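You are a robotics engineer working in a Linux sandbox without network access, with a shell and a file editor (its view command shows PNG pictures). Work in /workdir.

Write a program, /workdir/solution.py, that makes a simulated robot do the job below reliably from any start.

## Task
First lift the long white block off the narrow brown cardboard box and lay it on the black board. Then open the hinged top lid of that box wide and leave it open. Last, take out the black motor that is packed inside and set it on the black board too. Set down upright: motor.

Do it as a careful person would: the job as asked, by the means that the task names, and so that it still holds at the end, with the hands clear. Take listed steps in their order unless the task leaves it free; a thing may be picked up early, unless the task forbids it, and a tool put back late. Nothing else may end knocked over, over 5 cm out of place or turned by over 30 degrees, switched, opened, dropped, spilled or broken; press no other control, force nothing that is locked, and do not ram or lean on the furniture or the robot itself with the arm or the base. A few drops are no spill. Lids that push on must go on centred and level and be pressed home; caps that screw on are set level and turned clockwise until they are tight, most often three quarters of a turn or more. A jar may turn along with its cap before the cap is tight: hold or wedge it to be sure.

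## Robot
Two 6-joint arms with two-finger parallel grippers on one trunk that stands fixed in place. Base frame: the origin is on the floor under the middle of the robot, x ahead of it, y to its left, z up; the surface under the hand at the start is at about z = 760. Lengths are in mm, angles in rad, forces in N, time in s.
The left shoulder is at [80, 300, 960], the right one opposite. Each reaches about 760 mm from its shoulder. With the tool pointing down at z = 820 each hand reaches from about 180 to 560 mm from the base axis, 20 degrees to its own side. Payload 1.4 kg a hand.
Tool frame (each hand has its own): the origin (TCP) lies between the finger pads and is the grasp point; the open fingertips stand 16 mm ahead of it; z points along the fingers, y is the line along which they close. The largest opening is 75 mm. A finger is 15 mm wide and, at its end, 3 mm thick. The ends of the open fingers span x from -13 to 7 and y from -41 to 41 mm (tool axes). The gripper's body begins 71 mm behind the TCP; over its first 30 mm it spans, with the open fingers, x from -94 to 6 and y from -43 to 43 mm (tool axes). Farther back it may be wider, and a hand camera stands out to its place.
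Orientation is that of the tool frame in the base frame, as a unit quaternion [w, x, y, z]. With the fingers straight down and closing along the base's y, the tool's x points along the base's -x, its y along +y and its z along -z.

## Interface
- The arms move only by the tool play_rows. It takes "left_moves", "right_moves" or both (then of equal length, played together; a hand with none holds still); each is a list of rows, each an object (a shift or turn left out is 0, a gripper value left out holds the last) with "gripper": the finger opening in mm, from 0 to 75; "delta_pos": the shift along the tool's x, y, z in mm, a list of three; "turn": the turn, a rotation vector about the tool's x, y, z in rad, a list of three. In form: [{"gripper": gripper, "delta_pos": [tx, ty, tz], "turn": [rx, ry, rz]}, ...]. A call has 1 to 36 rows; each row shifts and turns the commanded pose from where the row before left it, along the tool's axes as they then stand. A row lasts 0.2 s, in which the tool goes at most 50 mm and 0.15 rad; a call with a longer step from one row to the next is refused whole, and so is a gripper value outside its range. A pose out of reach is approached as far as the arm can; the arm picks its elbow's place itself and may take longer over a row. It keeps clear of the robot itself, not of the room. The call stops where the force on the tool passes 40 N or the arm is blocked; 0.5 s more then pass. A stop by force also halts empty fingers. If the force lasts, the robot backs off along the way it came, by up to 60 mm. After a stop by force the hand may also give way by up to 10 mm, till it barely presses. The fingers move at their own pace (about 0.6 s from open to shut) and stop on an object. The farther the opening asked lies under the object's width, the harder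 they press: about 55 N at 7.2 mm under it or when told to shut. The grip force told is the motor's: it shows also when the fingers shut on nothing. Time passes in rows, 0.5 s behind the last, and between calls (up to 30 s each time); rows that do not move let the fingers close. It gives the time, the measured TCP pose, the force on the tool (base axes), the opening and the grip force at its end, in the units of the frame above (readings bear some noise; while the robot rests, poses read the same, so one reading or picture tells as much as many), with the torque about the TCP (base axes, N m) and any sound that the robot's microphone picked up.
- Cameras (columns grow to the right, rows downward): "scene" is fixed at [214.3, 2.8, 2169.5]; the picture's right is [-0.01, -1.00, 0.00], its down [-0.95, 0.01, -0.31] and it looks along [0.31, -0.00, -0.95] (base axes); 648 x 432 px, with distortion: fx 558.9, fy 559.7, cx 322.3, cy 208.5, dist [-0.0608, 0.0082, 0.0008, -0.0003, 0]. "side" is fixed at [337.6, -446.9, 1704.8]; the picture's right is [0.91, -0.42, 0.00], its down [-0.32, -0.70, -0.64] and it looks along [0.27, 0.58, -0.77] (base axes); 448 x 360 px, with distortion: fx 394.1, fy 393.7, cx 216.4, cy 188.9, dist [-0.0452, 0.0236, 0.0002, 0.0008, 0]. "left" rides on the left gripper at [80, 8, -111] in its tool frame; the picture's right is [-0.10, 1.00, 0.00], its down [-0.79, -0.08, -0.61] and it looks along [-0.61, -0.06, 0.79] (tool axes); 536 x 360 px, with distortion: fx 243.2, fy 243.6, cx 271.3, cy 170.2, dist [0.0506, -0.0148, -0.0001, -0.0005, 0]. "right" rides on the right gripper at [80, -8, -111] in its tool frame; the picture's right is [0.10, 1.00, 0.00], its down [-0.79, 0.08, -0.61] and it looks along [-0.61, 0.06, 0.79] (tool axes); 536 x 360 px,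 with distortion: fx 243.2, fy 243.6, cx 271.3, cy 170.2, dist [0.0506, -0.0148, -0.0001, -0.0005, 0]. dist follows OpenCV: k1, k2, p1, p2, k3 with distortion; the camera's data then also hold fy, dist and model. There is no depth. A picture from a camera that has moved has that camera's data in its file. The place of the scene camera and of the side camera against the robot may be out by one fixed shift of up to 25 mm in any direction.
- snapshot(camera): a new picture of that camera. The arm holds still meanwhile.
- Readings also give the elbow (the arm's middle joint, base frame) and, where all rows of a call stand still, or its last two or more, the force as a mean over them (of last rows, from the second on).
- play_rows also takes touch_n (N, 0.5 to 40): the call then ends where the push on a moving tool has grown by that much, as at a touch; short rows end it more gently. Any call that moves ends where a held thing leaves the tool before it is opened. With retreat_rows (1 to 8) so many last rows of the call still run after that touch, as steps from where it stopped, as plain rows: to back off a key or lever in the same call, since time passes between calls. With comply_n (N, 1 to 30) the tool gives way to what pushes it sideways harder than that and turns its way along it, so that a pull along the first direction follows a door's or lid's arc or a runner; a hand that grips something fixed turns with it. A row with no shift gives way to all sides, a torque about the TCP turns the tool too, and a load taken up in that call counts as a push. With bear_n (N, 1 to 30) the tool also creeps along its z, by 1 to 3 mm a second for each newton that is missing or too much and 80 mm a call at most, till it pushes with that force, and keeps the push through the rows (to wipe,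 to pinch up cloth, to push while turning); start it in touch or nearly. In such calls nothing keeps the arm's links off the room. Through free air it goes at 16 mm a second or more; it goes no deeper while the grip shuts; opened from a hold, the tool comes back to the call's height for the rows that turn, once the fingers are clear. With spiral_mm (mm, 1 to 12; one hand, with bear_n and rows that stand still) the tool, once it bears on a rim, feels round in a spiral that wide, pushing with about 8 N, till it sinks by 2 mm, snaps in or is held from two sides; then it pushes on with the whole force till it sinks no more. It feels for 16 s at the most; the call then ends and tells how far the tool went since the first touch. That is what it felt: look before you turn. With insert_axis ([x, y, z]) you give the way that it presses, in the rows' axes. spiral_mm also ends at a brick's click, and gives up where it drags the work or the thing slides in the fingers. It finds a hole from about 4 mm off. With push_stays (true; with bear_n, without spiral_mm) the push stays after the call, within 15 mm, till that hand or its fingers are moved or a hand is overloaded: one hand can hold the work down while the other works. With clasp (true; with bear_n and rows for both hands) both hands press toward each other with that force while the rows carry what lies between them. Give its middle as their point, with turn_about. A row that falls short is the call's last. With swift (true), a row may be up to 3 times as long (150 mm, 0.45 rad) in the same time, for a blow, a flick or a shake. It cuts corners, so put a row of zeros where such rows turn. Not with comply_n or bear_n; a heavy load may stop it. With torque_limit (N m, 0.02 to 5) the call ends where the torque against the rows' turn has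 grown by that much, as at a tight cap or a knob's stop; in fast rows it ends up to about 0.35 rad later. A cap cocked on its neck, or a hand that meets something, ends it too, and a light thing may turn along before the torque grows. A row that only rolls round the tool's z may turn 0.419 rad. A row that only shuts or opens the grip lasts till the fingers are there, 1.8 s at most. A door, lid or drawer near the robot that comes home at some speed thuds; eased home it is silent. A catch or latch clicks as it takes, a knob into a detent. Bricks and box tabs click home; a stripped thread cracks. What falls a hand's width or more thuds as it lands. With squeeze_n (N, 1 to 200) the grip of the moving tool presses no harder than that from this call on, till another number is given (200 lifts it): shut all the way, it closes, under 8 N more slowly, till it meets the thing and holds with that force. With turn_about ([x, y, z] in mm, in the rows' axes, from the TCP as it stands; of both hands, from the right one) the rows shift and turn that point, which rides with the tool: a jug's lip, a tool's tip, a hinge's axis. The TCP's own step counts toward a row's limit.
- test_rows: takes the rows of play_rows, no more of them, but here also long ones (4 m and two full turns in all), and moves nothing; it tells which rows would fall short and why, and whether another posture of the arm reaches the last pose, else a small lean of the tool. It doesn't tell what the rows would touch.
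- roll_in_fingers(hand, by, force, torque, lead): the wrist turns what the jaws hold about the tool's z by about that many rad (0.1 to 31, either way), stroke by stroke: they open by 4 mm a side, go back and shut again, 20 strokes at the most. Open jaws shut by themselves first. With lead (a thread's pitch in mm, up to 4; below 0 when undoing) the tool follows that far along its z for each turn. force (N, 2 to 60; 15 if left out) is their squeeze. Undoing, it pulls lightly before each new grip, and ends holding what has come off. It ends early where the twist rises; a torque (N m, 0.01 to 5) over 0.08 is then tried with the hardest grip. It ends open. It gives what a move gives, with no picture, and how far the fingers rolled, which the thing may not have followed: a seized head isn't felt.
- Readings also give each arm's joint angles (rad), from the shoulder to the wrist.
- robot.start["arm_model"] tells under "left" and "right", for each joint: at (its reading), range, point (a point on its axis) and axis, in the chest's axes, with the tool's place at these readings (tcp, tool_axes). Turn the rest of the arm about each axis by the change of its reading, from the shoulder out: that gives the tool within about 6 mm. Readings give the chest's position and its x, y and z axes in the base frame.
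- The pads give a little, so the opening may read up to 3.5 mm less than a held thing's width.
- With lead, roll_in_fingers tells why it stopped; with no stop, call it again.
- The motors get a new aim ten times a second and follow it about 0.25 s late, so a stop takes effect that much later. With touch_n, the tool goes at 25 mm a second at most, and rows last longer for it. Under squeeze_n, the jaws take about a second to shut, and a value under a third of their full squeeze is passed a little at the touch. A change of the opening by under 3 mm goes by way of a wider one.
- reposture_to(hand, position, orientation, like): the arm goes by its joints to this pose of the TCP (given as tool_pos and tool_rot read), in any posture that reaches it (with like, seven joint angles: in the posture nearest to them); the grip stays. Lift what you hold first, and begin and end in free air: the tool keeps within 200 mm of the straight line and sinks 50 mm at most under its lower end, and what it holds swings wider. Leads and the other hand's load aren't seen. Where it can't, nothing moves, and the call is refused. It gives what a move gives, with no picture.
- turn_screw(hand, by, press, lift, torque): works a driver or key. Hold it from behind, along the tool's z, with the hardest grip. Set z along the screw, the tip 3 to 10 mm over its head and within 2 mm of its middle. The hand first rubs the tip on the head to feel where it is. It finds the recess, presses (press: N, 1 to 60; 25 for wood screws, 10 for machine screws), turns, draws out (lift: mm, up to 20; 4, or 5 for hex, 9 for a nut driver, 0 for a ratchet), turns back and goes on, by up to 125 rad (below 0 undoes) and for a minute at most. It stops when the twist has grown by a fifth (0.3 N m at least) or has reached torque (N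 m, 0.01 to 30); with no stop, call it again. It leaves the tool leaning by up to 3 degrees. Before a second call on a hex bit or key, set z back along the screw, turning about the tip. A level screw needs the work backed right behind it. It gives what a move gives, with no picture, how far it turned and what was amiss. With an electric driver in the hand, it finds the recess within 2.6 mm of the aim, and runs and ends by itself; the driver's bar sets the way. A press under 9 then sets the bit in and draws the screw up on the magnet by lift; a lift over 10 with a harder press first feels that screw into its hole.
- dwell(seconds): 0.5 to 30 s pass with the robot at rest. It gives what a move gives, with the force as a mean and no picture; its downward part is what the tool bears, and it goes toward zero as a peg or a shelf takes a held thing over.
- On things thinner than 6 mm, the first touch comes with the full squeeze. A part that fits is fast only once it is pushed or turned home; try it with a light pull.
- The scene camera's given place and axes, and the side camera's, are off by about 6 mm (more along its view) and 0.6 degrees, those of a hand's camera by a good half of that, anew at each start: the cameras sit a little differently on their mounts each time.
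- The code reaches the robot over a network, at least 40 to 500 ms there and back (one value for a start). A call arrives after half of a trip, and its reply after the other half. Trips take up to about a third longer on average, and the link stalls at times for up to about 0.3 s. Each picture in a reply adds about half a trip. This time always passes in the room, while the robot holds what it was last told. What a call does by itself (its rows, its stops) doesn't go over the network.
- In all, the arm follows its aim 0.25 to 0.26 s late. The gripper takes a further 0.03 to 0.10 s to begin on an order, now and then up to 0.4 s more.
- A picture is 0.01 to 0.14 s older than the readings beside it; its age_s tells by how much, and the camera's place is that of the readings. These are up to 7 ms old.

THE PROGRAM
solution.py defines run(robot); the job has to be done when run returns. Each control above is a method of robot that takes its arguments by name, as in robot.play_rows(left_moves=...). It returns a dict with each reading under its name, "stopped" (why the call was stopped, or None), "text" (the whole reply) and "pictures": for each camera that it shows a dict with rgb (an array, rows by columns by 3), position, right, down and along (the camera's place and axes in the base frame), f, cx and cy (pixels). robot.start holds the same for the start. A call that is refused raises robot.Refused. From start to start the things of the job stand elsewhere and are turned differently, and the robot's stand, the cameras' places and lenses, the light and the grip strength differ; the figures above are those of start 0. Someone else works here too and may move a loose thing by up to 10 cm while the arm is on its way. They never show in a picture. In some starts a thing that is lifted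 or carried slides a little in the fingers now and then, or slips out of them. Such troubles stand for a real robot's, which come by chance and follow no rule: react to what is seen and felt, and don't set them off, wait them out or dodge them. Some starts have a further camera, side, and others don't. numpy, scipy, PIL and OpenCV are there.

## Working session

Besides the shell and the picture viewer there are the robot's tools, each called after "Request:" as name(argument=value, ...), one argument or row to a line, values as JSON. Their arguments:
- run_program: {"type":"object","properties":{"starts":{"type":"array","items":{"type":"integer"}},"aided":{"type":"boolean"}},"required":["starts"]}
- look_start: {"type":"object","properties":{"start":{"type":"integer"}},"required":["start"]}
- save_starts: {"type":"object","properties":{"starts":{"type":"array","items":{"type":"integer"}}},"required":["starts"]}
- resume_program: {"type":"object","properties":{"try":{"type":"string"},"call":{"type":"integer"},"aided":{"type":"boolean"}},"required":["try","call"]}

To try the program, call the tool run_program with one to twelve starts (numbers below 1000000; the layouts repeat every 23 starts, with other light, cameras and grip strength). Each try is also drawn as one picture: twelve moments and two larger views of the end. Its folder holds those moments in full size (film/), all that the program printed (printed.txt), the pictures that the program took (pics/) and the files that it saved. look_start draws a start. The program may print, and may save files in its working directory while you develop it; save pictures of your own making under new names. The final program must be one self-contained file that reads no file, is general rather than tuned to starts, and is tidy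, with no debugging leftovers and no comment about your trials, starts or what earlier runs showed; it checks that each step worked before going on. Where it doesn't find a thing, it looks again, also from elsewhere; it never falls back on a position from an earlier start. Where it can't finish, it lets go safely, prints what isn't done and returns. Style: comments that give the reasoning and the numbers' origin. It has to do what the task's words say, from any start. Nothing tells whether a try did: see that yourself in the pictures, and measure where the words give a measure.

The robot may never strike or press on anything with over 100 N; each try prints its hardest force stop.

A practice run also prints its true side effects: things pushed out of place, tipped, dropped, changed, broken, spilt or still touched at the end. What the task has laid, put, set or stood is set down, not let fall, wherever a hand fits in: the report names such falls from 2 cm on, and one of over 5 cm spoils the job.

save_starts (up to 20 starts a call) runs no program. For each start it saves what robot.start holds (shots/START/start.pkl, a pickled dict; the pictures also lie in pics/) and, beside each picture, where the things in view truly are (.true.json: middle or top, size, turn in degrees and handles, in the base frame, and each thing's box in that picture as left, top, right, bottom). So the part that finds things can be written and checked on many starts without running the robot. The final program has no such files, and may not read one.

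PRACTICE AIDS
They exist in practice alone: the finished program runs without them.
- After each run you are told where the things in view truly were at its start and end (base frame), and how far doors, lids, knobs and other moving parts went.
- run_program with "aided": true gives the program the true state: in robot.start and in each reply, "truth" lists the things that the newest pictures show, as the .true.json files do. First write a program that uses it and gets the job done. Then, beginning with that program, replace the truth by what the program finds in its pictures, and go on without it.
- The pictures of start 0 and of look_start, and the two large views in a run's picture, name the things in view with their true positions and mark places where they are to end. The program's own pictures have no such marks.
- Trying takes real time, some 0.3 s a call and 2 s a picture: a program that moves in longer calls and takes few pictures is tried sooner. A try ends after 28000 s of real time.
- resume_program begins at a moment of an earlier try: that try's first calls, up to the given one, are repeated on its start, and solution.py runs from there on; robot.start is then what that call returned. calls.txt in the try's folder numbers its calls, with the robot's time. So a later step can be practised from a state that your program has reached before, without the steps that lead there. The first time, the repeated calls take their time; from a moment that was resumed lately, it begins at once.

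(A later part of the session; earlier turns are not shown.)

```bash
cd /workdir && cat p3_job.py
```

```text
# ---------------------------------------------------------------------------- the job

# hold: where the fingertips go, in the thing's own frame. ready: the opening on the way there.
# widths: what the opening may read when it is held (the pads give by up to 3.5 mm).
Thing = namedtuple('Thing', 'name outline size hold ready widths squeeze lean')
# The block is soft foam: 8 N hold it and dent it by about 3 mm, 30 N would halve its width.
THE_BLOCK = Thing('block', BLOCK_SIDES, BLOCK, (-25, 0, 3), 50, (7, 28), 8, 28)
# The fingers are too thick to pass between the motor's body and the walls, so they take its 5 mm
# shaft, as low as the boss allows.
THE_MOTOR = Thing('motor', MOTOR_TOP, (*MOTOR[:2], MOTOR[2] + SHAFT), (0, 0, MOTOR[2] + BOSS + 1.5),
                  14, (2, 7), 200, 22)

# Spreads of a fit (x, y, z, yaw, tilt). From pose to pose the readings' error changes by about
# STEADY; somebody may also have moved the thing by 100 mm.
STEADY = (5, 5, 4, 1.5, 1.2)
MOVED = (115, 115, 4, 40, 1.2)
SURE = 0.6                      # share of an outline that must be found

PINCH = 177                     # radius from the hinge at which the lid is pinched
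AJAR = 28                       # the pinch holds to about 40 degrees
LID_WIDE = 130                  # its stop is at 150


def corners(size):
    return np.array([(x, y, z) for x in (-0.5, 0.5) for y in (-0.5, 0.5) for z in (0, 1)]) * size


def grid(size, step):
    """Points all over a rectangle, its edges included."""
    xs, ys = (np.linspace(-side / 2, side / 2, int(side / step) + 1) for side in size[:2])
    return np.array([(x, y, 0) for x in xs for y in ys])


class Job:
    def __init__(self, robot):
        self.robot, self.arm = robot, Arm(robot)
        self.box = self.board = None
        self.lid = 0
        self.taken = np.zeros((0, 3))   # what lies on the board, in the board's frame
        self.hold = None                # tip and axes of the hand in the frame of what it holds

    # ------------------------------------------------------------------------ getting about

    def bearing(self, point):
        x, y, _ = point - self.arm.shoulder
        return np.degrees(np.arctan2(y, x))

    def least_lean(self, tips, yaw, lean):
        """Far places are reached only with the fingers leaning forward.

        Beyond 44 degrees the camera would come within 40 mm of the fingertips' level.
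        """
        while not all(self.arm.reaches(tip, attitude(yaw, lean)) for tip in tips):
            lean += 2
            if lean > 44:
                raise Unfinished('it is out of reach')
        return attitude(yaw, lean)

    def drawn_in(self, tip, axes):
        """The nearest point toward the robot that the arm reaches."""
        for back in range(0, 300, 12):
            if self.arm.reaches(tip - [back, 0, 0], axes):
                return tip - [back, 0, 0]
        raise Unfinished('it is out of reach')

    def travel(self, tip, axes, opening=None):
        """Take the empty hand there over the top of everything on the table."""
        arm, clear = self.arm, TABLE + BOX[2] + 60
        if arm.tip[2] < clear - 15:
            arm.move(self.drawn_in(np.r_[arm.tip[:2], clear], arm.axes))
        if tip[2] < clear - 15 and np.linalg.norm((tip - arm.tip)[:2]) > 40:
            arm.move(self.drawn_in(np.r_[tip[:2], clear], axes), axes, 40, opening)
        if not arm.move(self.drawn_in(tip, axes), axes, 40, opening):
            raise Unfinished('the arm was stopped on its way')

    # ------------------------------------------------------------------------ finding things

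    def fixed_views(self):
        for camera in ('scene', 'side'):
            if camera in self.robot.start['pictures']:
                picture = self.robot.snapshot(camera=camera)['pictures'][camera]
                yield View(picture, np.array(picture['position']), camera_axes(picture))

    def find_box_and_board(self):
        """Both from one fixed camera, so that they share its error of up to 25 mm."""
        for _ in range(3):
            for view in self.fixed_views():
                # The spreads cover what the left arm can reach.
                box = locate(view, SHUT_BOX, [540, 200, TABLE, 0], (200, 250, 0.1, 90, 0.01), True)
                board = locate(view, BOARD_TOP, [500, 0, TABLE, 0], (200, 300, 0.1, 90, 0.01), True)
                # The box's shaded sides are lost against the table, so less is asked of it.
                if box.share() > 0.4 and board.share() > SURE:
                    self.box, self.board = box.pose, board.pose
                    view.hide(at(self.box, corners(BOX)))
                    self.note_taken(view)
                    return
            # The arm may be in the way: swing it outward.
            self.travel(self.arm.shoulder + turn('z', 35) @ (self.arm.tip - self.arm.shoulder),
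                        turn('z', 35) @ self.arm.axes)
        raise Unfinished('the box and the board were not found')

    def calibrate(self):
        """Find the hand camera's mount, with the fingers held up against wall and ceiling."""
        arm = self.arm
        for yaw, lean in ((30, 88), (55, 85), (0, 88), (15, 100)):
            # In front of the shoulder, high enough for the camera, which now hangs below the hand.
            self.travel(arm.shoulder + turn('z', yaw) @ [430, 0, 160], attitude(yaw, lean), 0)
            if arm.find_mount():
                return
        raise Unfinished('the hand camera does not see its own fingers')

    def face_box(self, back=0, side=0):
        """From here the hand camera sees the whole box below the open fingers."""
        tip = at(self.box, [-115 - back, side, 235 + back / 2])
        self.travel(tip, attitude(self.box[3], 16), WIDE)

    def align_with_box(self):
        """Tie the fixed camera's findings to the arm's readings, and measure the hand's twist."""
        arm = self.arm
        for back, side in ((0, 0), (40, 25), (40, -25)):
            self.face_box(back, side)
            # The fixed camera is out by up to 25 mm and the hand by up to 6 degrees.
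            fit = locate(arm.view(), SHUT_BOX, self.box, (50, 50, 12, 10, 7), True)
            if fit.share() > SURE:
                break
        else:
            return False
        if fit.found[SHUT_BOX.slit].mean() < 0.5:
            raise Unfinished('the lid does not open at the near end of the box')
        # The box stands level and the fixed camera has its yaw to a degree, so whatever else the
        # fit shows is the hand's doing.
        arm.straighten(-np.r_[fit.tilt, 0])
        error = self.box[3] - fit.pose[3]
        arm.straighten(error * UP)
        shift = np.r_[arm.tcp + turn('z', error) @ (fit.pose[:3] - arm.tcp) - self.box[:3], 0]
        self.box, self.board = self.box + shift, self.board + shift
        return True

    def survey(self):
        # The idle right hand starts beside the board, where the left one needs room.
        step = np.array([-10, -35, 20]) @ tool_axes(self.robot.start['right_tool_rot'])
        self.robot.play_rows(right_moves=[{'delta_pos': step.tolist()}] * 6)
        self.find_box_and_board()
        self.calibrate()
        for _ in range(3):
            if self.align_with_box():
                return
            self.travel(self.arm.shoulder + [330, 60, 60], attitude(10, 10))
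            self.taken = self.taken[:0]
            self.find_box_and_board()
        raise Unfinished('the hand camera did not find the box')

    def see_box(self, view, spread=STEADY):
        """Bring the box's pose and the hand's twist up to date. False if it isn't there."""
        fit = locate(view, OPEN_BOX if self.lid else SHUT_BOX, self.box, spread, spread is MOVED)
        if fit.share() < SURE:
            return False
        self.box = fit.pose
        for seer in (view, self.arm):
            seer.straighten(-np.r_[fit.tilt, 0])
        return True

    def view_of_box(self):
        """Stand before the box, wherever it is by now, and return the view."""
        for back, side in ((0, 0), (0, 0), (50, 40), (50, -40), (0, 0), (0, 0)):
            self.face_box(back, side)
            view, before = self.arm.view(), self.box
            if self.see_box(view) or self.see_box(view, MOVED):
                if not back and np.linalg.norm(self.box - before) < 15:
                    return view
        raise Unfinished('the box was lost from sight')

    def note_taken(self, view):
        """All that may lie on the board is light; the board itself stays under 110."""
        points = grid(np.subtract(BOARD, 24), 5) + BOARD[2] * UP
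        pixels = view.pixel(at(self.board, points))
        light = view.shows(pixels) & (sample(view.rgb[..., 1], pixels) > 135)
        self.taken = np.vstack([self.taken, points[light]])

    def see_board(self, view):
        """Follow the board if it has been moved; the view must already leave out what is held."""
        view.hide(at(self.box, corners(BOX)))
        pose = np.r_[self.board[:2], self.box[2], self.board[3]]
        fit = locate(view, BOARD_TOP, pose, (8, 8, 4, 2, 2))
        if fit.share() < 0.75:
            other = locate(view, BOARD_TOP, pose, (115, 115, 6, 40, 3), True)
            fit = max(fit, other, key=lambda f: f.found.sum() * f.share())
        if fit.share() < SURE:
            return False
        self.board = fit.pose
        self.note_taken(view)
        return True

    def on_board(self, thing, pose):
        local = within(self.board, at(pose, corners(thing.size)))
        return (np.abs(local[:, :2]) < np.divide(BOARD[:2], 2)).all()

    def see(self, thing, view, pose, reach=None):
        """The thing's pose if it is near the given one, or within reach (x, y) of it; else None."""
        # The motor's machined plate tells its distance to half a millimetre; the block's doesn't.
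        level = 3 if thing is THE_MOTOR else 0.3
        if reach is None:
            fit = locate(view, thing.outline, pose, (6, 6, level, 4, 0.3))
        else:
            fit = locate(view, thing.outline, pose, (*reach, level, 90, 0.3), True)
        # The block's two ends are alike; its x is taken to point away from the robot.
        fit.pose[3] = self.box[3] + wrap(fit.pose[3] - self.box[3], 180)
        return fit.pose if fit.share() > SURE else None

    def find(self, thing):
        """Look in or on the box first, then over the table and the board."""
        view = self.view_of_box()
        level = BOX[2] + CARD if thing is THE_BLOCK else BOX_FLOOR
        pose = self.see(thing, view, self.box + [0, 0, level, 0], (110, 60))
        if pose is not None:
            return pose
        raise Unfinished(f'the {thing.name} was not found')

    # ------------------------------------------------------------------------ picking up

    def grasp_axes(self, thing, pose):
        """Along the block, or along the box for the round shaft."""
        yaw = pose[3] if thing is THE_BLOCK else self.box[3]
        tip = at(pose, thing.hold)
        return self.least_lean([tip, tip + 25 * UP], yaw, thing.lean)

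    def follow(self, thing, pose):
        """Look at the thing again from where the hand is now. None if it is no longer there."""
        view, table = self.arm.view(), self.box[2]
        self.see_box(view)
        if thing is THE_MOTOR:
            view.hide(at(self.box, corners((0, *BOX[1:])) - [BOX[0] / 2 - CARD, 0, 0]))
        seen = self.see(thing, view, pose + [0, 0, self.box[2] - table, 0])
        return seen if seen is not None and np.linalg.norm((seen - pose)[:3]) < 15 else None

    def pick(self, thing, pose):
        """Close in on the thing, looking again after every move, and grip it."""
        arm = self.arm
        axes = self.grasp_axes(thing, pose)
        back = -axes[:, 2] * [1, 1, 0] / np.hypot(*axes[:2, 2])
        above = thing.size[2] - thing.hold[2] + 8
        first = at(pose, thing.hold) + 30 * back
        first[2] = max(first[2] + above, self.box[2] + BOX[2]) + 35
        self.travel(first, axes, thing.ready)
        pose = self.follow(thing, pose)
        if pose is None:
            return None
        axes = self.grasp_axes(thing, pose)
        for _ in range(5):
            if not arm.move(at(pose, thing.hold) + above * UP, axes, 12):
                return None
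            pose = self.follow(thing, pose)
            if pose is None:
                return None
            miss = within(pose, arm.tip - above * UP) - thing.hold
            if np.hypot(*miss[:2]) < 2.5 and abs(miss[2]) < 5:
                break
        # The last stretch goes straight down. From there the box's wall may hide the motor.
        if not arm.move(at(pose, thing.hold) + 6 * UP, axes, 8):
            return None
        arm.creep(pose[2] + thing.hold[2])
        seen = self.follow(thing, pose)
        pose = pose if seen is None else seen
        self.hold = within(pose, arm.tip), turn('z', -pose[3]) @ arm.axes
        arm.grip(0, thing.squeeze)
        return pose if self.holds(thing) else None

    def holds(self, thing):
        return thing.widths[0] < self.arm.opening < thing.widths[1]

    # ------------------------------------------------------------------------ setting down

    def hand_at(self, pose, hold=None):
        """Tip and axes of the hand that holds a thing at this pose."""
        tip, axes = hold or self.hold
        return at(pose, tip), turn('z', pose[3]) @ axes

    def room(self, thing, places, yaw, hold):
        """How much room a thing and the hand that holds it have at these places on the board."""
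        # The fingers open beside the block; the motor's own body covers them.
        size = thing.size[0], max(thing.size[1], thing.ready + 10)
        foot = places[:, None] + grid(size, 12) @ turn('z', yaw).T
        local = within(self.board, foot)
        room = (np.divide(BOARD[:2], 2) - np.abs(local[..., :2])).min((1, 2))
        if len(self.taken):
            apart = cKDTree(self.taken[:, :2]).query(local[..., :2], distance_upper_bound=80)[0]
            room = np.minimum(room, apart.min(1) + 10)
        # Hand and camera keep to the board's side of the box, so they can come straight down.
        tip, axes = self.hand_at(np.r_[0, 0, 0, yaw], hold)
        bulk = np.array([(x, y, z) for x, y, z in ((-100, 50, -90), (0, 65, -80), (100, 35, -150))])
        hand = tip + np.vstack([bulk, bulk * [1, -1, 1]]) @ axes.T
        beside = within(self.box, places[:, None] + hand)[..., 1] * self.board_side()
        return np.minimum(room, beside.min(1) - BOX[1] / 2 + 10)

    def board_side(self):
        return np.sign(within(self.box, self.board[:3])[1])

    def choose_spot(self, thing, hold):
        """A pose on the board with room all round, and near the box, to keep the carry short."""
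        places = at(self.board, grid(BOARD, 12) + BOARD[2] * UP)
        heading = np.degrees(np.arctan2(hold[1][1, 2], hold[1][0, 2]))
        spots = []
        for swing in (-40, -20, 0, 20):
            yaw = self.box[3] + swing - heading
            room = self.room(thing, places, yaw, hold)
            score = np.minimum(room, 45) - 0.05 * np.linalg.norm(places - self.box[:3], axis=1)
            spots += [(s - 0.05 * abs(swing), np.r_[place, yaw])
                      for s, place in zip(score[room > 12], places[room > 12])]
        farthest = np.inf
        for _, spot in sorted(spots, key=lambda entry: -entry[0]):
            tip, axes = self.hand_at(spot, hold)
            distance = np.hypot(*(tip - self.arm.shoulder)[:2])
            if distance < farthest:
                if self.arm.reaches(tip + 45 * UP, axes):
                    return spot
                farthest = distance - 5
        raise Unfinished(f'there is no room for the {thing.name} on the board')

    def carry(self, thing, pose, pace=20):
        """Move what is held to a pose, or as near as the arm reaches. False if it slipped out."""
        tip, axes = self.hand_at(pose)
        moved = self.arm.move(self.drawn_in(tip, axes), axes, pace)
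        if self.holds(thing) and not moved:
            raise Unfinished(f'the arm was stopped while it carried the {thing.name}')
        return self.holds(thing)

    def held_pose(self):
        tip, axes = self.hold
        yaw = Rotation.from_matrix(self.arm.axes @ axes.T).as_euler('zyx', degrees=True)[0]
        return np.r_[self.arm.tip - turn('z', yaw) @ tip, yaw]

    def put(self, thing, pose):
        """Carry the thing from pose to the board and set it down. Returns where, or None."""
        arm = self.arm
        spot = self.choose_spot(thing, self.hold)
        # 25 mm over the rim, as the arm sags under a load; then sideways until clear of the box.
        high = self.box[2] + BOX[2] + 25
        for _ in range(3):
            if self.held_pose()[2] > high - 8:
                break
            if not self.carry(thing, np.r_[pose[:2], high, pose[3]], 12):
                return None
        beside = within(self.box, self.held_pose()[:3]) * [1, 0, 0]
        beside[1] = within(self.box, spot[:3])[1]
        if not self.carry(thing, np.r_[at(self.box, beside)[:2], high, spot[3]]):
            return None
        for _ in range(6):
            view = arm.view()
            view.hide(at(self.held_pose(), corners(thing.size)), 14)
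            self.see_board(view)
            if self.room(thing, spot[None, :3], spot[3], self.hold)[0] < 8:
                spot = self.choose_spot(thing, self.hold)
            miss = self.held_pose()[:3] - spot[:3]
            if np.hypot(*miss[:2]) < 8 and miss[2] < 45:
                break
            if not self.carry(thing, spot + [0, 0, 30, 0]):
                return None
        if not (self.carry(thing, spot + [0, 0, 12, 0], 8) and self.touch_down(thing, spot[2])):
            return None
        landed = np.r_[self.held_pose()[:2], spot[2], self.held_pose()[3]]
        self.let_go(thing)
        return landed

    def touch_down(self, thing, level):
        """Lower until the hand no longer follows. False if the thing slipped out.

        The joints' friction hides a light touch from the force reading. But the arm is soft, about
        0.7 N/mm, so 3 mm steps press gently, and two of them without effect mean that it stands.
        Well above the expected level, where a sticking joint is the likelier cause, it takes four.
        """
        arm = self.arm
        heights = [arm.tip[2]]
        while self.holds(thing) and len(heights) < 30:
            arm.move(arm.tip - 3 * UP)
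            heights.append(arm.tip[2])
            steps = 2 if self.held_pose()[2] < level + 7 else 4
            if len(heights) > steps and heights[-1 - steps] - heights[-1] < 0.7 * steps:
                return self.holds(thing)
        return False

    def let_go(self, thing):
        arm = self.arm
        arm.grip(max(thing.ready, 30))
        arm.move(self.drawn_in(arm.tip + 60 * UP, arm.axes), pace=15)
        self.hold = None

    def rests_on_board(self, thing, pose):
        """Look from above and behind. The motor's plate shows at this level only if it stands."""
        for back in (45, 90):
            yaw = self.box[3] - 15
            self.travel(pose[:3] + turn('z', yaw) @ [-back, 0, 110 + back], attitude(yaw, 14), WIDE)
            view = self.arm.view()
            seen = self.see(thing, view, pose, (25, 25))
            self.see_board(view)
            if seen is not None:
                return self.on_board(thing, seen)
        return False

    def transfer(self, thing):
        for _ in range(6):
            pose = self.pick(thing, self.find(thing))
            landed = None if pose is None else self.put(thing, pose)
            if landed is None:
                self.let_go(thing)
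            elif self.rests_on_board(thing, landed):
                return landed
        raise Unfinished(f'the {thing.name} could not be set on the board')

    # ------------------------------------------------------------------------ the lid

    def gape(self, view):
        """How far the lid is open, up to AJAR: the dark mouth ends at the flap's lower edge.

        Under 5 degrees the flap is still behind the front wall and the lid counts as shut.
        """
        for angle in range(7, AJAR):
            points = [on_lid(angle, LID_LENGTH, side, FLAP) for side in (-24, -12, 0, 12, 24)]
            if sample(view.rgb[..., 1], view.pixel(at(self.box, points))).min() > 115:
                return angle if angle > 7 else 0
        return AJAR

    def lid_angle(self):
        """A lid that leans back is told by its two sides, whose spacing depends on the angle."""
        view = self.view_of_box()
        image, shares = card(view.rgb)[1], {}
        for angle in range(100, 155, 5):
            sides = Outline(card, [Edge(on_lid(angle, 40, s * BOX[1] / 2),
                                        on_lid(angle, LID_LENGTH, s * BOX[1] / 2), (0, s, 0), 30)
                                   for s in (1, -1)])
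            pixels, normals, _ = project(view, sides, np.r_[self.box, 0, 0])
            gaps, contrast = find_edges(image, pixels, normals, sides.slit, 4)
            seen = view.shows(pixels).reshape(2, -1).all(0)
            agree = np.exp(-gaps.reshape(2, -1).sum(0) ** 2 / 2) * (contrast > 9).reshape(2, -1).all(0)
            shares[angle] = agree[seen].sum() / max(seen.sum(), 8)
        best = max(shares, key=shares.get)
        gape = self.gape(view)
        return best if shares[best] > 0.4 and gape > 12 else gape

    def pinch_lid(self, depth):
        """Take the lid by its two side edges, with the tips depth mm under its top."""
        arm, axes = self.arm, attitude(self.box[3], 22)
        goal = on_lid(self.lid, PINCH) + (CARD / 2 - depth) * UP
        arm.move(at(self.box, goal + 28 * UP), axes)
        self.see_box(arm.view())
        for _ in range(3):
            # The open fingers pass the box by only 2 mm a side, so they are centred above it.
            for _ in range(6):
                arm.move(at(self.box, goal + 8 * UP), attitude(self.box[3], 22), 6)
                if not self.see_box(arm.view()):
                    return False
                miss = within(self.box, arm.tip) - goal
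                if abs(miss[0]) < 5 and abs(miss[1]) < 1.2 and miss[2] > depth + 1:
                    break
            arm.creep(self.box[2] + goal[2])
            self.see_box(arm.view())
            if -2 < within(self.box, arm.tip)[2] - goal[2] < 1:
                break
        # So light a grip carries the lid, but slides over the walls rather than lift the box.
        arm.grip(0, 2.5)
        return abs(arm.opening - BOX[1]) < 5

    def raise_lid(self, depth):
        """The lid has no lip, so it is pinched and swung up until fingers fit under it."""
        arm = self.arm
        if self.pinch_lid(depth):
            axes, first = attitude(self.box[3], 22), self.lid
            for angle in (first + 12, AJAR):
                arm.move(at(self.box, on_lid(angle, PINCH)), axes, 8)
                if arm.opening < BOX[1] - 5:
                    break
                if not self.gape(arm.view()):
                    # The fingers have the walls too and are lifting the box: put it back.
                    arm.move(at(self.box, on_lid(first, PINCH)), axes, 5)
                    break
        arm.grip(WIDE)
        arm.move(arm.tip + turn('z', self.box[3]) @ [-45, 0, 30], pace=15)

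    def push_lid(self):
        """Swing the lid over from below with the shut fingers, held nearly level."""
        arm, yaw = self.arm, self.box[3]
        front = at(self.box, on_lid(17, BOX[0] + 35))
        arm.grip(0)
        arm.move(front + turn('z', yaw) @ [-20, 0, 50], attitude(yaw, 85), 40)
        # The lid rides about 5 degrees ahead of the tips and so ends just short of its stop. The
        # tips slide toward the hinge to stay in reach, and the fingers dip at the end to keep the
        # camera, which hangs below them, 40 mm over the rim.
        for angle in (17, 19, 30, 45, 60, 75, 90, 105, 120, 130, 140):
            radius = np.interp(angle, (17, 19, 30, 105, 140), (BOX[0] + 35, 165, 165, 142, 112))
            axes = attitude(yaw, np.interp(angle, (90, 140), (85, 72)))
            while radius > 95 and not arm.reaches(at(self.box, on_lid(angle, radius)), axes):
                radius -= 5
            if not arm.move(self.drawn_in(at(self.box, on_lid(angle, radius)), axes), axes, 15):
                break
        arm.move(at(self.box, [20, 0, 240]), attitude(yaw, 60), 30, WIDE)

    def open_lid(self):
        self.view_of_box()
        # Should a pinch fail, the next ones go a little deeper or shallower.
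        for depth in (2.5, 3.5, 2, 4.5, 2.5, 2, 3.5):
            if self.lid < AJAR - 5:
                self.raise_lid(depth)
            else:
                self.push_lid()
            self.lid = 1
            self.lid = self.lid_angle()
            if self.lid >= LID_WIDE:
                return
        raise Unfinished('the lid could not be opened wide')


def run(robot):
    job = Job(robot)
    try:
        job.survey()
        job.transfer(THE_BLOCK)
        job.open_lid()
        job.transfer(THE_MOTOR)
    except Unfinished as reason:
        print('Not done:', reason)
```

```bash
cd /workdir && cat dbg.py && cat summ.py && cat x1.py && cat t10.py && cat off.py && cat mont.py && ls runs | tail -30
```

```text
# ===== development only =====
import pickle,sys,traceback
np.set_printoptions(precision=1,suppress=True,linewidth=220)
_log=open('log.txt','w');_n=[0];_cur={}
def L(*a): print(*a,file=_log,flush=True)
def _tr(r):
    out=[]
    for t in r.get('truth',[]):
        n=t['name']
        if n=='cardboard box lid': out.append(f"lid {t['now']}")
        if n=='cardboard box': out.append(f"box {t['centre']} {t['yaw']} {t['tilt']}")
        if n=='black board': out.append(f"board {t['centre'][:2]} {t['yaw']}")
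        if 'motor' in n: out.append(f"motor {t['centre']} {t.get('yaw')} {t.get('tilt')}")
        if n=='white block': out.append(f"block {t['centre']} top {t.get('top_z')}")
    return ' | '.join(out).replace('.0','').replace(', ',',')
_play=Arm.play
def play(s,rows,**o):
    r=_play(s,rows,**o);a=s.axes
    L('   t%.0f'%s.reading['time'],sys._getframe(1).f_code.co_name.replace('<genexpr>','mv'),len(rows),'tip',s.tip,'aim',_cur.get('aim'),'lean %.0f'%np.degrees(np.arccos(-a[2,2])),'bend %.0f'%np.degrees(s.reading['left_joint angles'][3]-.244),'F',np.round(s.reading['left_ft_force']).astype(int),'op',s.opening,s.reading['stopped'] or '',s.reading['text'][s.reading['text'].find('sound'):][:80] if 'sound' in s.reading['text'] else '')
    _cur['aim']=None
    return r
Arm.play=play
_move=Arm.move
def move(s,tip,*a,**k): _cur['aim']=tip;return _move(s,tip,*a,**k)
Arm.move=move
_view=Arm.view
def view(s):
    rob=s.robot;got={}
    class P:
        def snapshot(_,**k): got['r']=rob.snapshot(**k);return got['r']
    s.robot=P();v=_view(s);s.robot=rob;_n[0]+=1;v.n=_n[0]
    pickle.dump(dict(picture=got['r']['pictures']['left'],place=v.place,axes=v.axes,pivot=v.pivot,clear=v.clear,truth=got['r'].get('truth'),tip=s.tip,tool=s.axes,box=_cur['job'].box,board=_cur['job'].board),open('view%03d.pkl'%v.n,'wb'))
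    L('  view',v.n,_tr(got['r']));return v
Arm.view=view
_locate=locate
def locate(view,outline,pose,spread,wide=False):
    f=_locate(view,outline,pose,spread,wide);name=[k for k,v in globals().items() if v is outline]
    L('     fit',name[:1],'W' if wide else '',f.pose,f.tilt,'%.2f'%f.share(),f.seen.sum())
    if not hasattr(view,'n'): _n[0]+=1;view.n=_n[0]
    if not hasattr(view,'im'): view.im=np.ascontiguousarray(np.abs(view.rgb[:,:,::-1]).astype(np.uint8))
    for q,a,g in zip(project(view,outline,np.r_[f.pose,f.tilt])[0],f.seen,f.found):
        if a: cv2.circle(view.im,tuple(np.int32(q*16)),14,(0,200,0) if g else (0,0,255),-1,cv2.LINE_AA,4)
    cv2.imwrite('ov%03d%s.jpg'%(view.n,'_left' if view.im.shape[1]==536 else ''),view.im)
    return f
def _wrap(name):
    fn=getattr(Job,name)
    def w(s,*a,**k):
        _cur['job']=s
        L('>',name,*[x.name if isinstance(x,Thing) else x for x in a if isinstance(x,(Thing,int,float))])
        try: r=fn(s,*a,**k)
        except Exception as e:
            L('< EXC',name,repr(e));raise
        if not isinstance(r,View): L('<',name,r)
        return r
    setattr(Job,name,w)
for _m in 'survey calibrate align_with_box find pick put choose_spot touch_down rests_on_board gape lid_angle pinch_lid raise_lid push_lid open_lid transfer hunt stand_up'.split():
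    if hasattr(Job,_m): _wrap(_m)
_grip=Arm.grip
def grip(s,opening,squeeze=200):
    j=_cur.get('job')
    if squeeze<5: L('PINCH at',within(j.box,s.tip)-[0,0,115])
    _grip(s,opening,squeeze)
Arm.grip=grip
import sys,glob,re
for d in sorted(sum([glob.glob('runs/'+a+'*') for a in sys.argv[1:]],[])):
    t=open(d+'/log.txt').read().split('\n');out=[]
    for l in t:
        m=re.match(r'< (pick|put|find|hunt|stand_up|rests_on_board|lid_angle|pinch_lid|touch_down|EXC) ?(.*)',l)
        if m: out.append(m[1][:5]+':'+('ok' if m[2].startswith('[') else m[2][:60]))
    print(d[5:],' '.join(out))

def run(robot):
    job=Job(robot);_cur['job']=job;arm=job.arm;m0=arm.mount
    job.survey()
    L('MOUNT',arm.mount[0]-m0[0])
    pickle.dump((m0,arm.mount),open('mount.pkl','wb'))
    k=int(robot.start['left_tool_pos'][0]*10)
    trials=[(1,5),(2,5),(6,1.5),(4,5),(0,5),(7,2.5)]
    for i,(depth,sq) in enumerate(trials):
        job.lid=0;job.view_of_box();axes=attitude(job.box[3],22)
        arm.move(at(job.box,on_lid(0,PINCH)+20*UP),axes,20,50)
        job.see_box(arm.view())
        arm.move(at(job.box,on_lid(0,PINCH)+8*UP),axes,8)
        h=[arm.tip[2]]
        while len(h)<25:
            arm.move(arm.tip-3*UP);h.append(arm.tip[2])
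            if len(h)>3 and h[-4]-h[-1]<2 and within(job.box,arm.tip)[2]<120: break
        for _ in range(2):
            v=arm.view();job.see_box(v)
        L('CONTACT',within(job.box,arm.tip)-[0,0,115],np.array(h[-6:]),arm.reading['left_ft_force'])
        arm.move(arm.tip+30*UP,pace=15);arm.grip(WIDE)
        goal=on_lid(0,PINCH)+(1-depth)*UP
        for height in (20,6):
            for _ in range(5):
                aim=goal+height*UP;aim[2]=min(aim[2],within(job.box,arm.tip)[2])
                arm.move(at(job.box,aim),axes,6);job.see_box(arm.view())
                miss=within(job.box,arm.tip)-goal-height*UP
                if height>10 or abs(miss[0])<4 and abs(miss[1])<1 and miss[2]<3: break
        for _ in range(12):
            miss=within(job.box,arm.tip)-goal
            if miss[2]<0.5: break
            arm.move(arm.tip-np.clip(miss[2]*.7,1.2,2.5)*UP)
        job.see_box(arm.view());p=within(job.box,arm.tip)-[0,0,115]
        arm.grip(0,sq);op=arm.opening;p2=within(job.box,arm.tip)-[0,0,115]
        arm.move(at(job.box,on_lid(10,PINCH)),axes,8)
        r=robot.snapshot(camera='left')
        L('PINCH',depth,sq,p,p2,op,arm.opening,arm.reading['left_grasp_force'],_tr(r))
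        arm.move(at(job.box,on_lid(1,PINCH)),axes,6)
        arm.grip(WIDE);arm.move(arm.tip+[-10,0,30],pace=15)
from off import *
def getview(f):
    d=pickle.load(open(f,'rb'));v=View(d['picture'],d['place'],d['axes'],d['pivot']);v.clear=d['clear'];return v,d
if __name__=='__main__':
  for n in (3,4,5,8):
    v,d=getview(f'runs/012_start0/view{n:03d}.pkl');b=locate(v,SHUT_BOX,d['box'],(5,5,4,1.5,1.2));v.straighten(-np.r_[b.tilt,0])
    for sz in (2,.1):
        f=locate(v,BLOCK_SIDES,b.pose+[0,0,115,0],(110,60,sz,90,.3),True);print(within(b.pose,f.pose[:3]),f.pose[3],f.share(),f.seen.sum())
from data import *
import time,sys,types
exec(open('p0_head.py').read()+open('p1_vision.py').read()+open('p2_arm.py').read())
np.set_printoptions(precision=1,suppress=True,linewidth=200)
class Fake:
    def __init__(s,n): s.start=start(n)
    def snapshot(s,camera): return s.r
def load(arm,f):
    r,l=pickle.load(open(f,'rb'));arm.robot.r=r;arm.reading=l;return arm.view()
def overlay(im,view,outline,fit):
    px,_,_=project(view,outline,np.r_[fit.pose,fit.tilt])
    for q,a,g in zip(px,fit.seen,fit.found):
        if a: cv2.circle(im,tuple(np.int32(q*16)),14,(0,200,0) if g else (0,0,255),-1,cv2.LINE_AA,4)
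def bgr(v): return np.ascontiguousarray(v.rgb[:,:,::-1].astype(np.uint8))
import sys,cv2,numpy as np,glob
# usage: mont.py out cols scale files...
out,cols,sc=sys.argv[1],int(sys.argv[2]),float(sys.argv[3]);fs=sys.argv[4:]
ims=[]
for f in fs:
    i=cv2.imread(f)
    if 'left' in f or 'right' in f: i=np.ascontiguousarray(i[::-1,::-1])
    i=cv2.resize(i,(int(536*sc),int(360*sc)),interpolation=cv2.INTER_CUBIC if sc>=1 else cv2.INTER_AREA)
    cv2.putText(i,f.split('/')[-1][:-4],(4,14),0,.5,(0,255,255),1);ims.append(i)
while len(ims)%cols: ims.append(ims[0]*0)
cv2.imwrite(out,np.vstack([np.hstack(ims[i:i+cols]) for i in range(0,len(ims),cols)]))
015_start8
016_start0
016_start10
016_start11
016_start12
016_start13
016_start14
016_start15
016_start16
016_start4
016_start9
017_start1
017_start10
017_start12
017_start17
017_start20
017_start21
018_start10
018_start11
018_start13
018_start14
018_start16
018_start18
018_start2
018_start22
018_start4
018_start6
018_start8
018_start9
sol_v1.py
```

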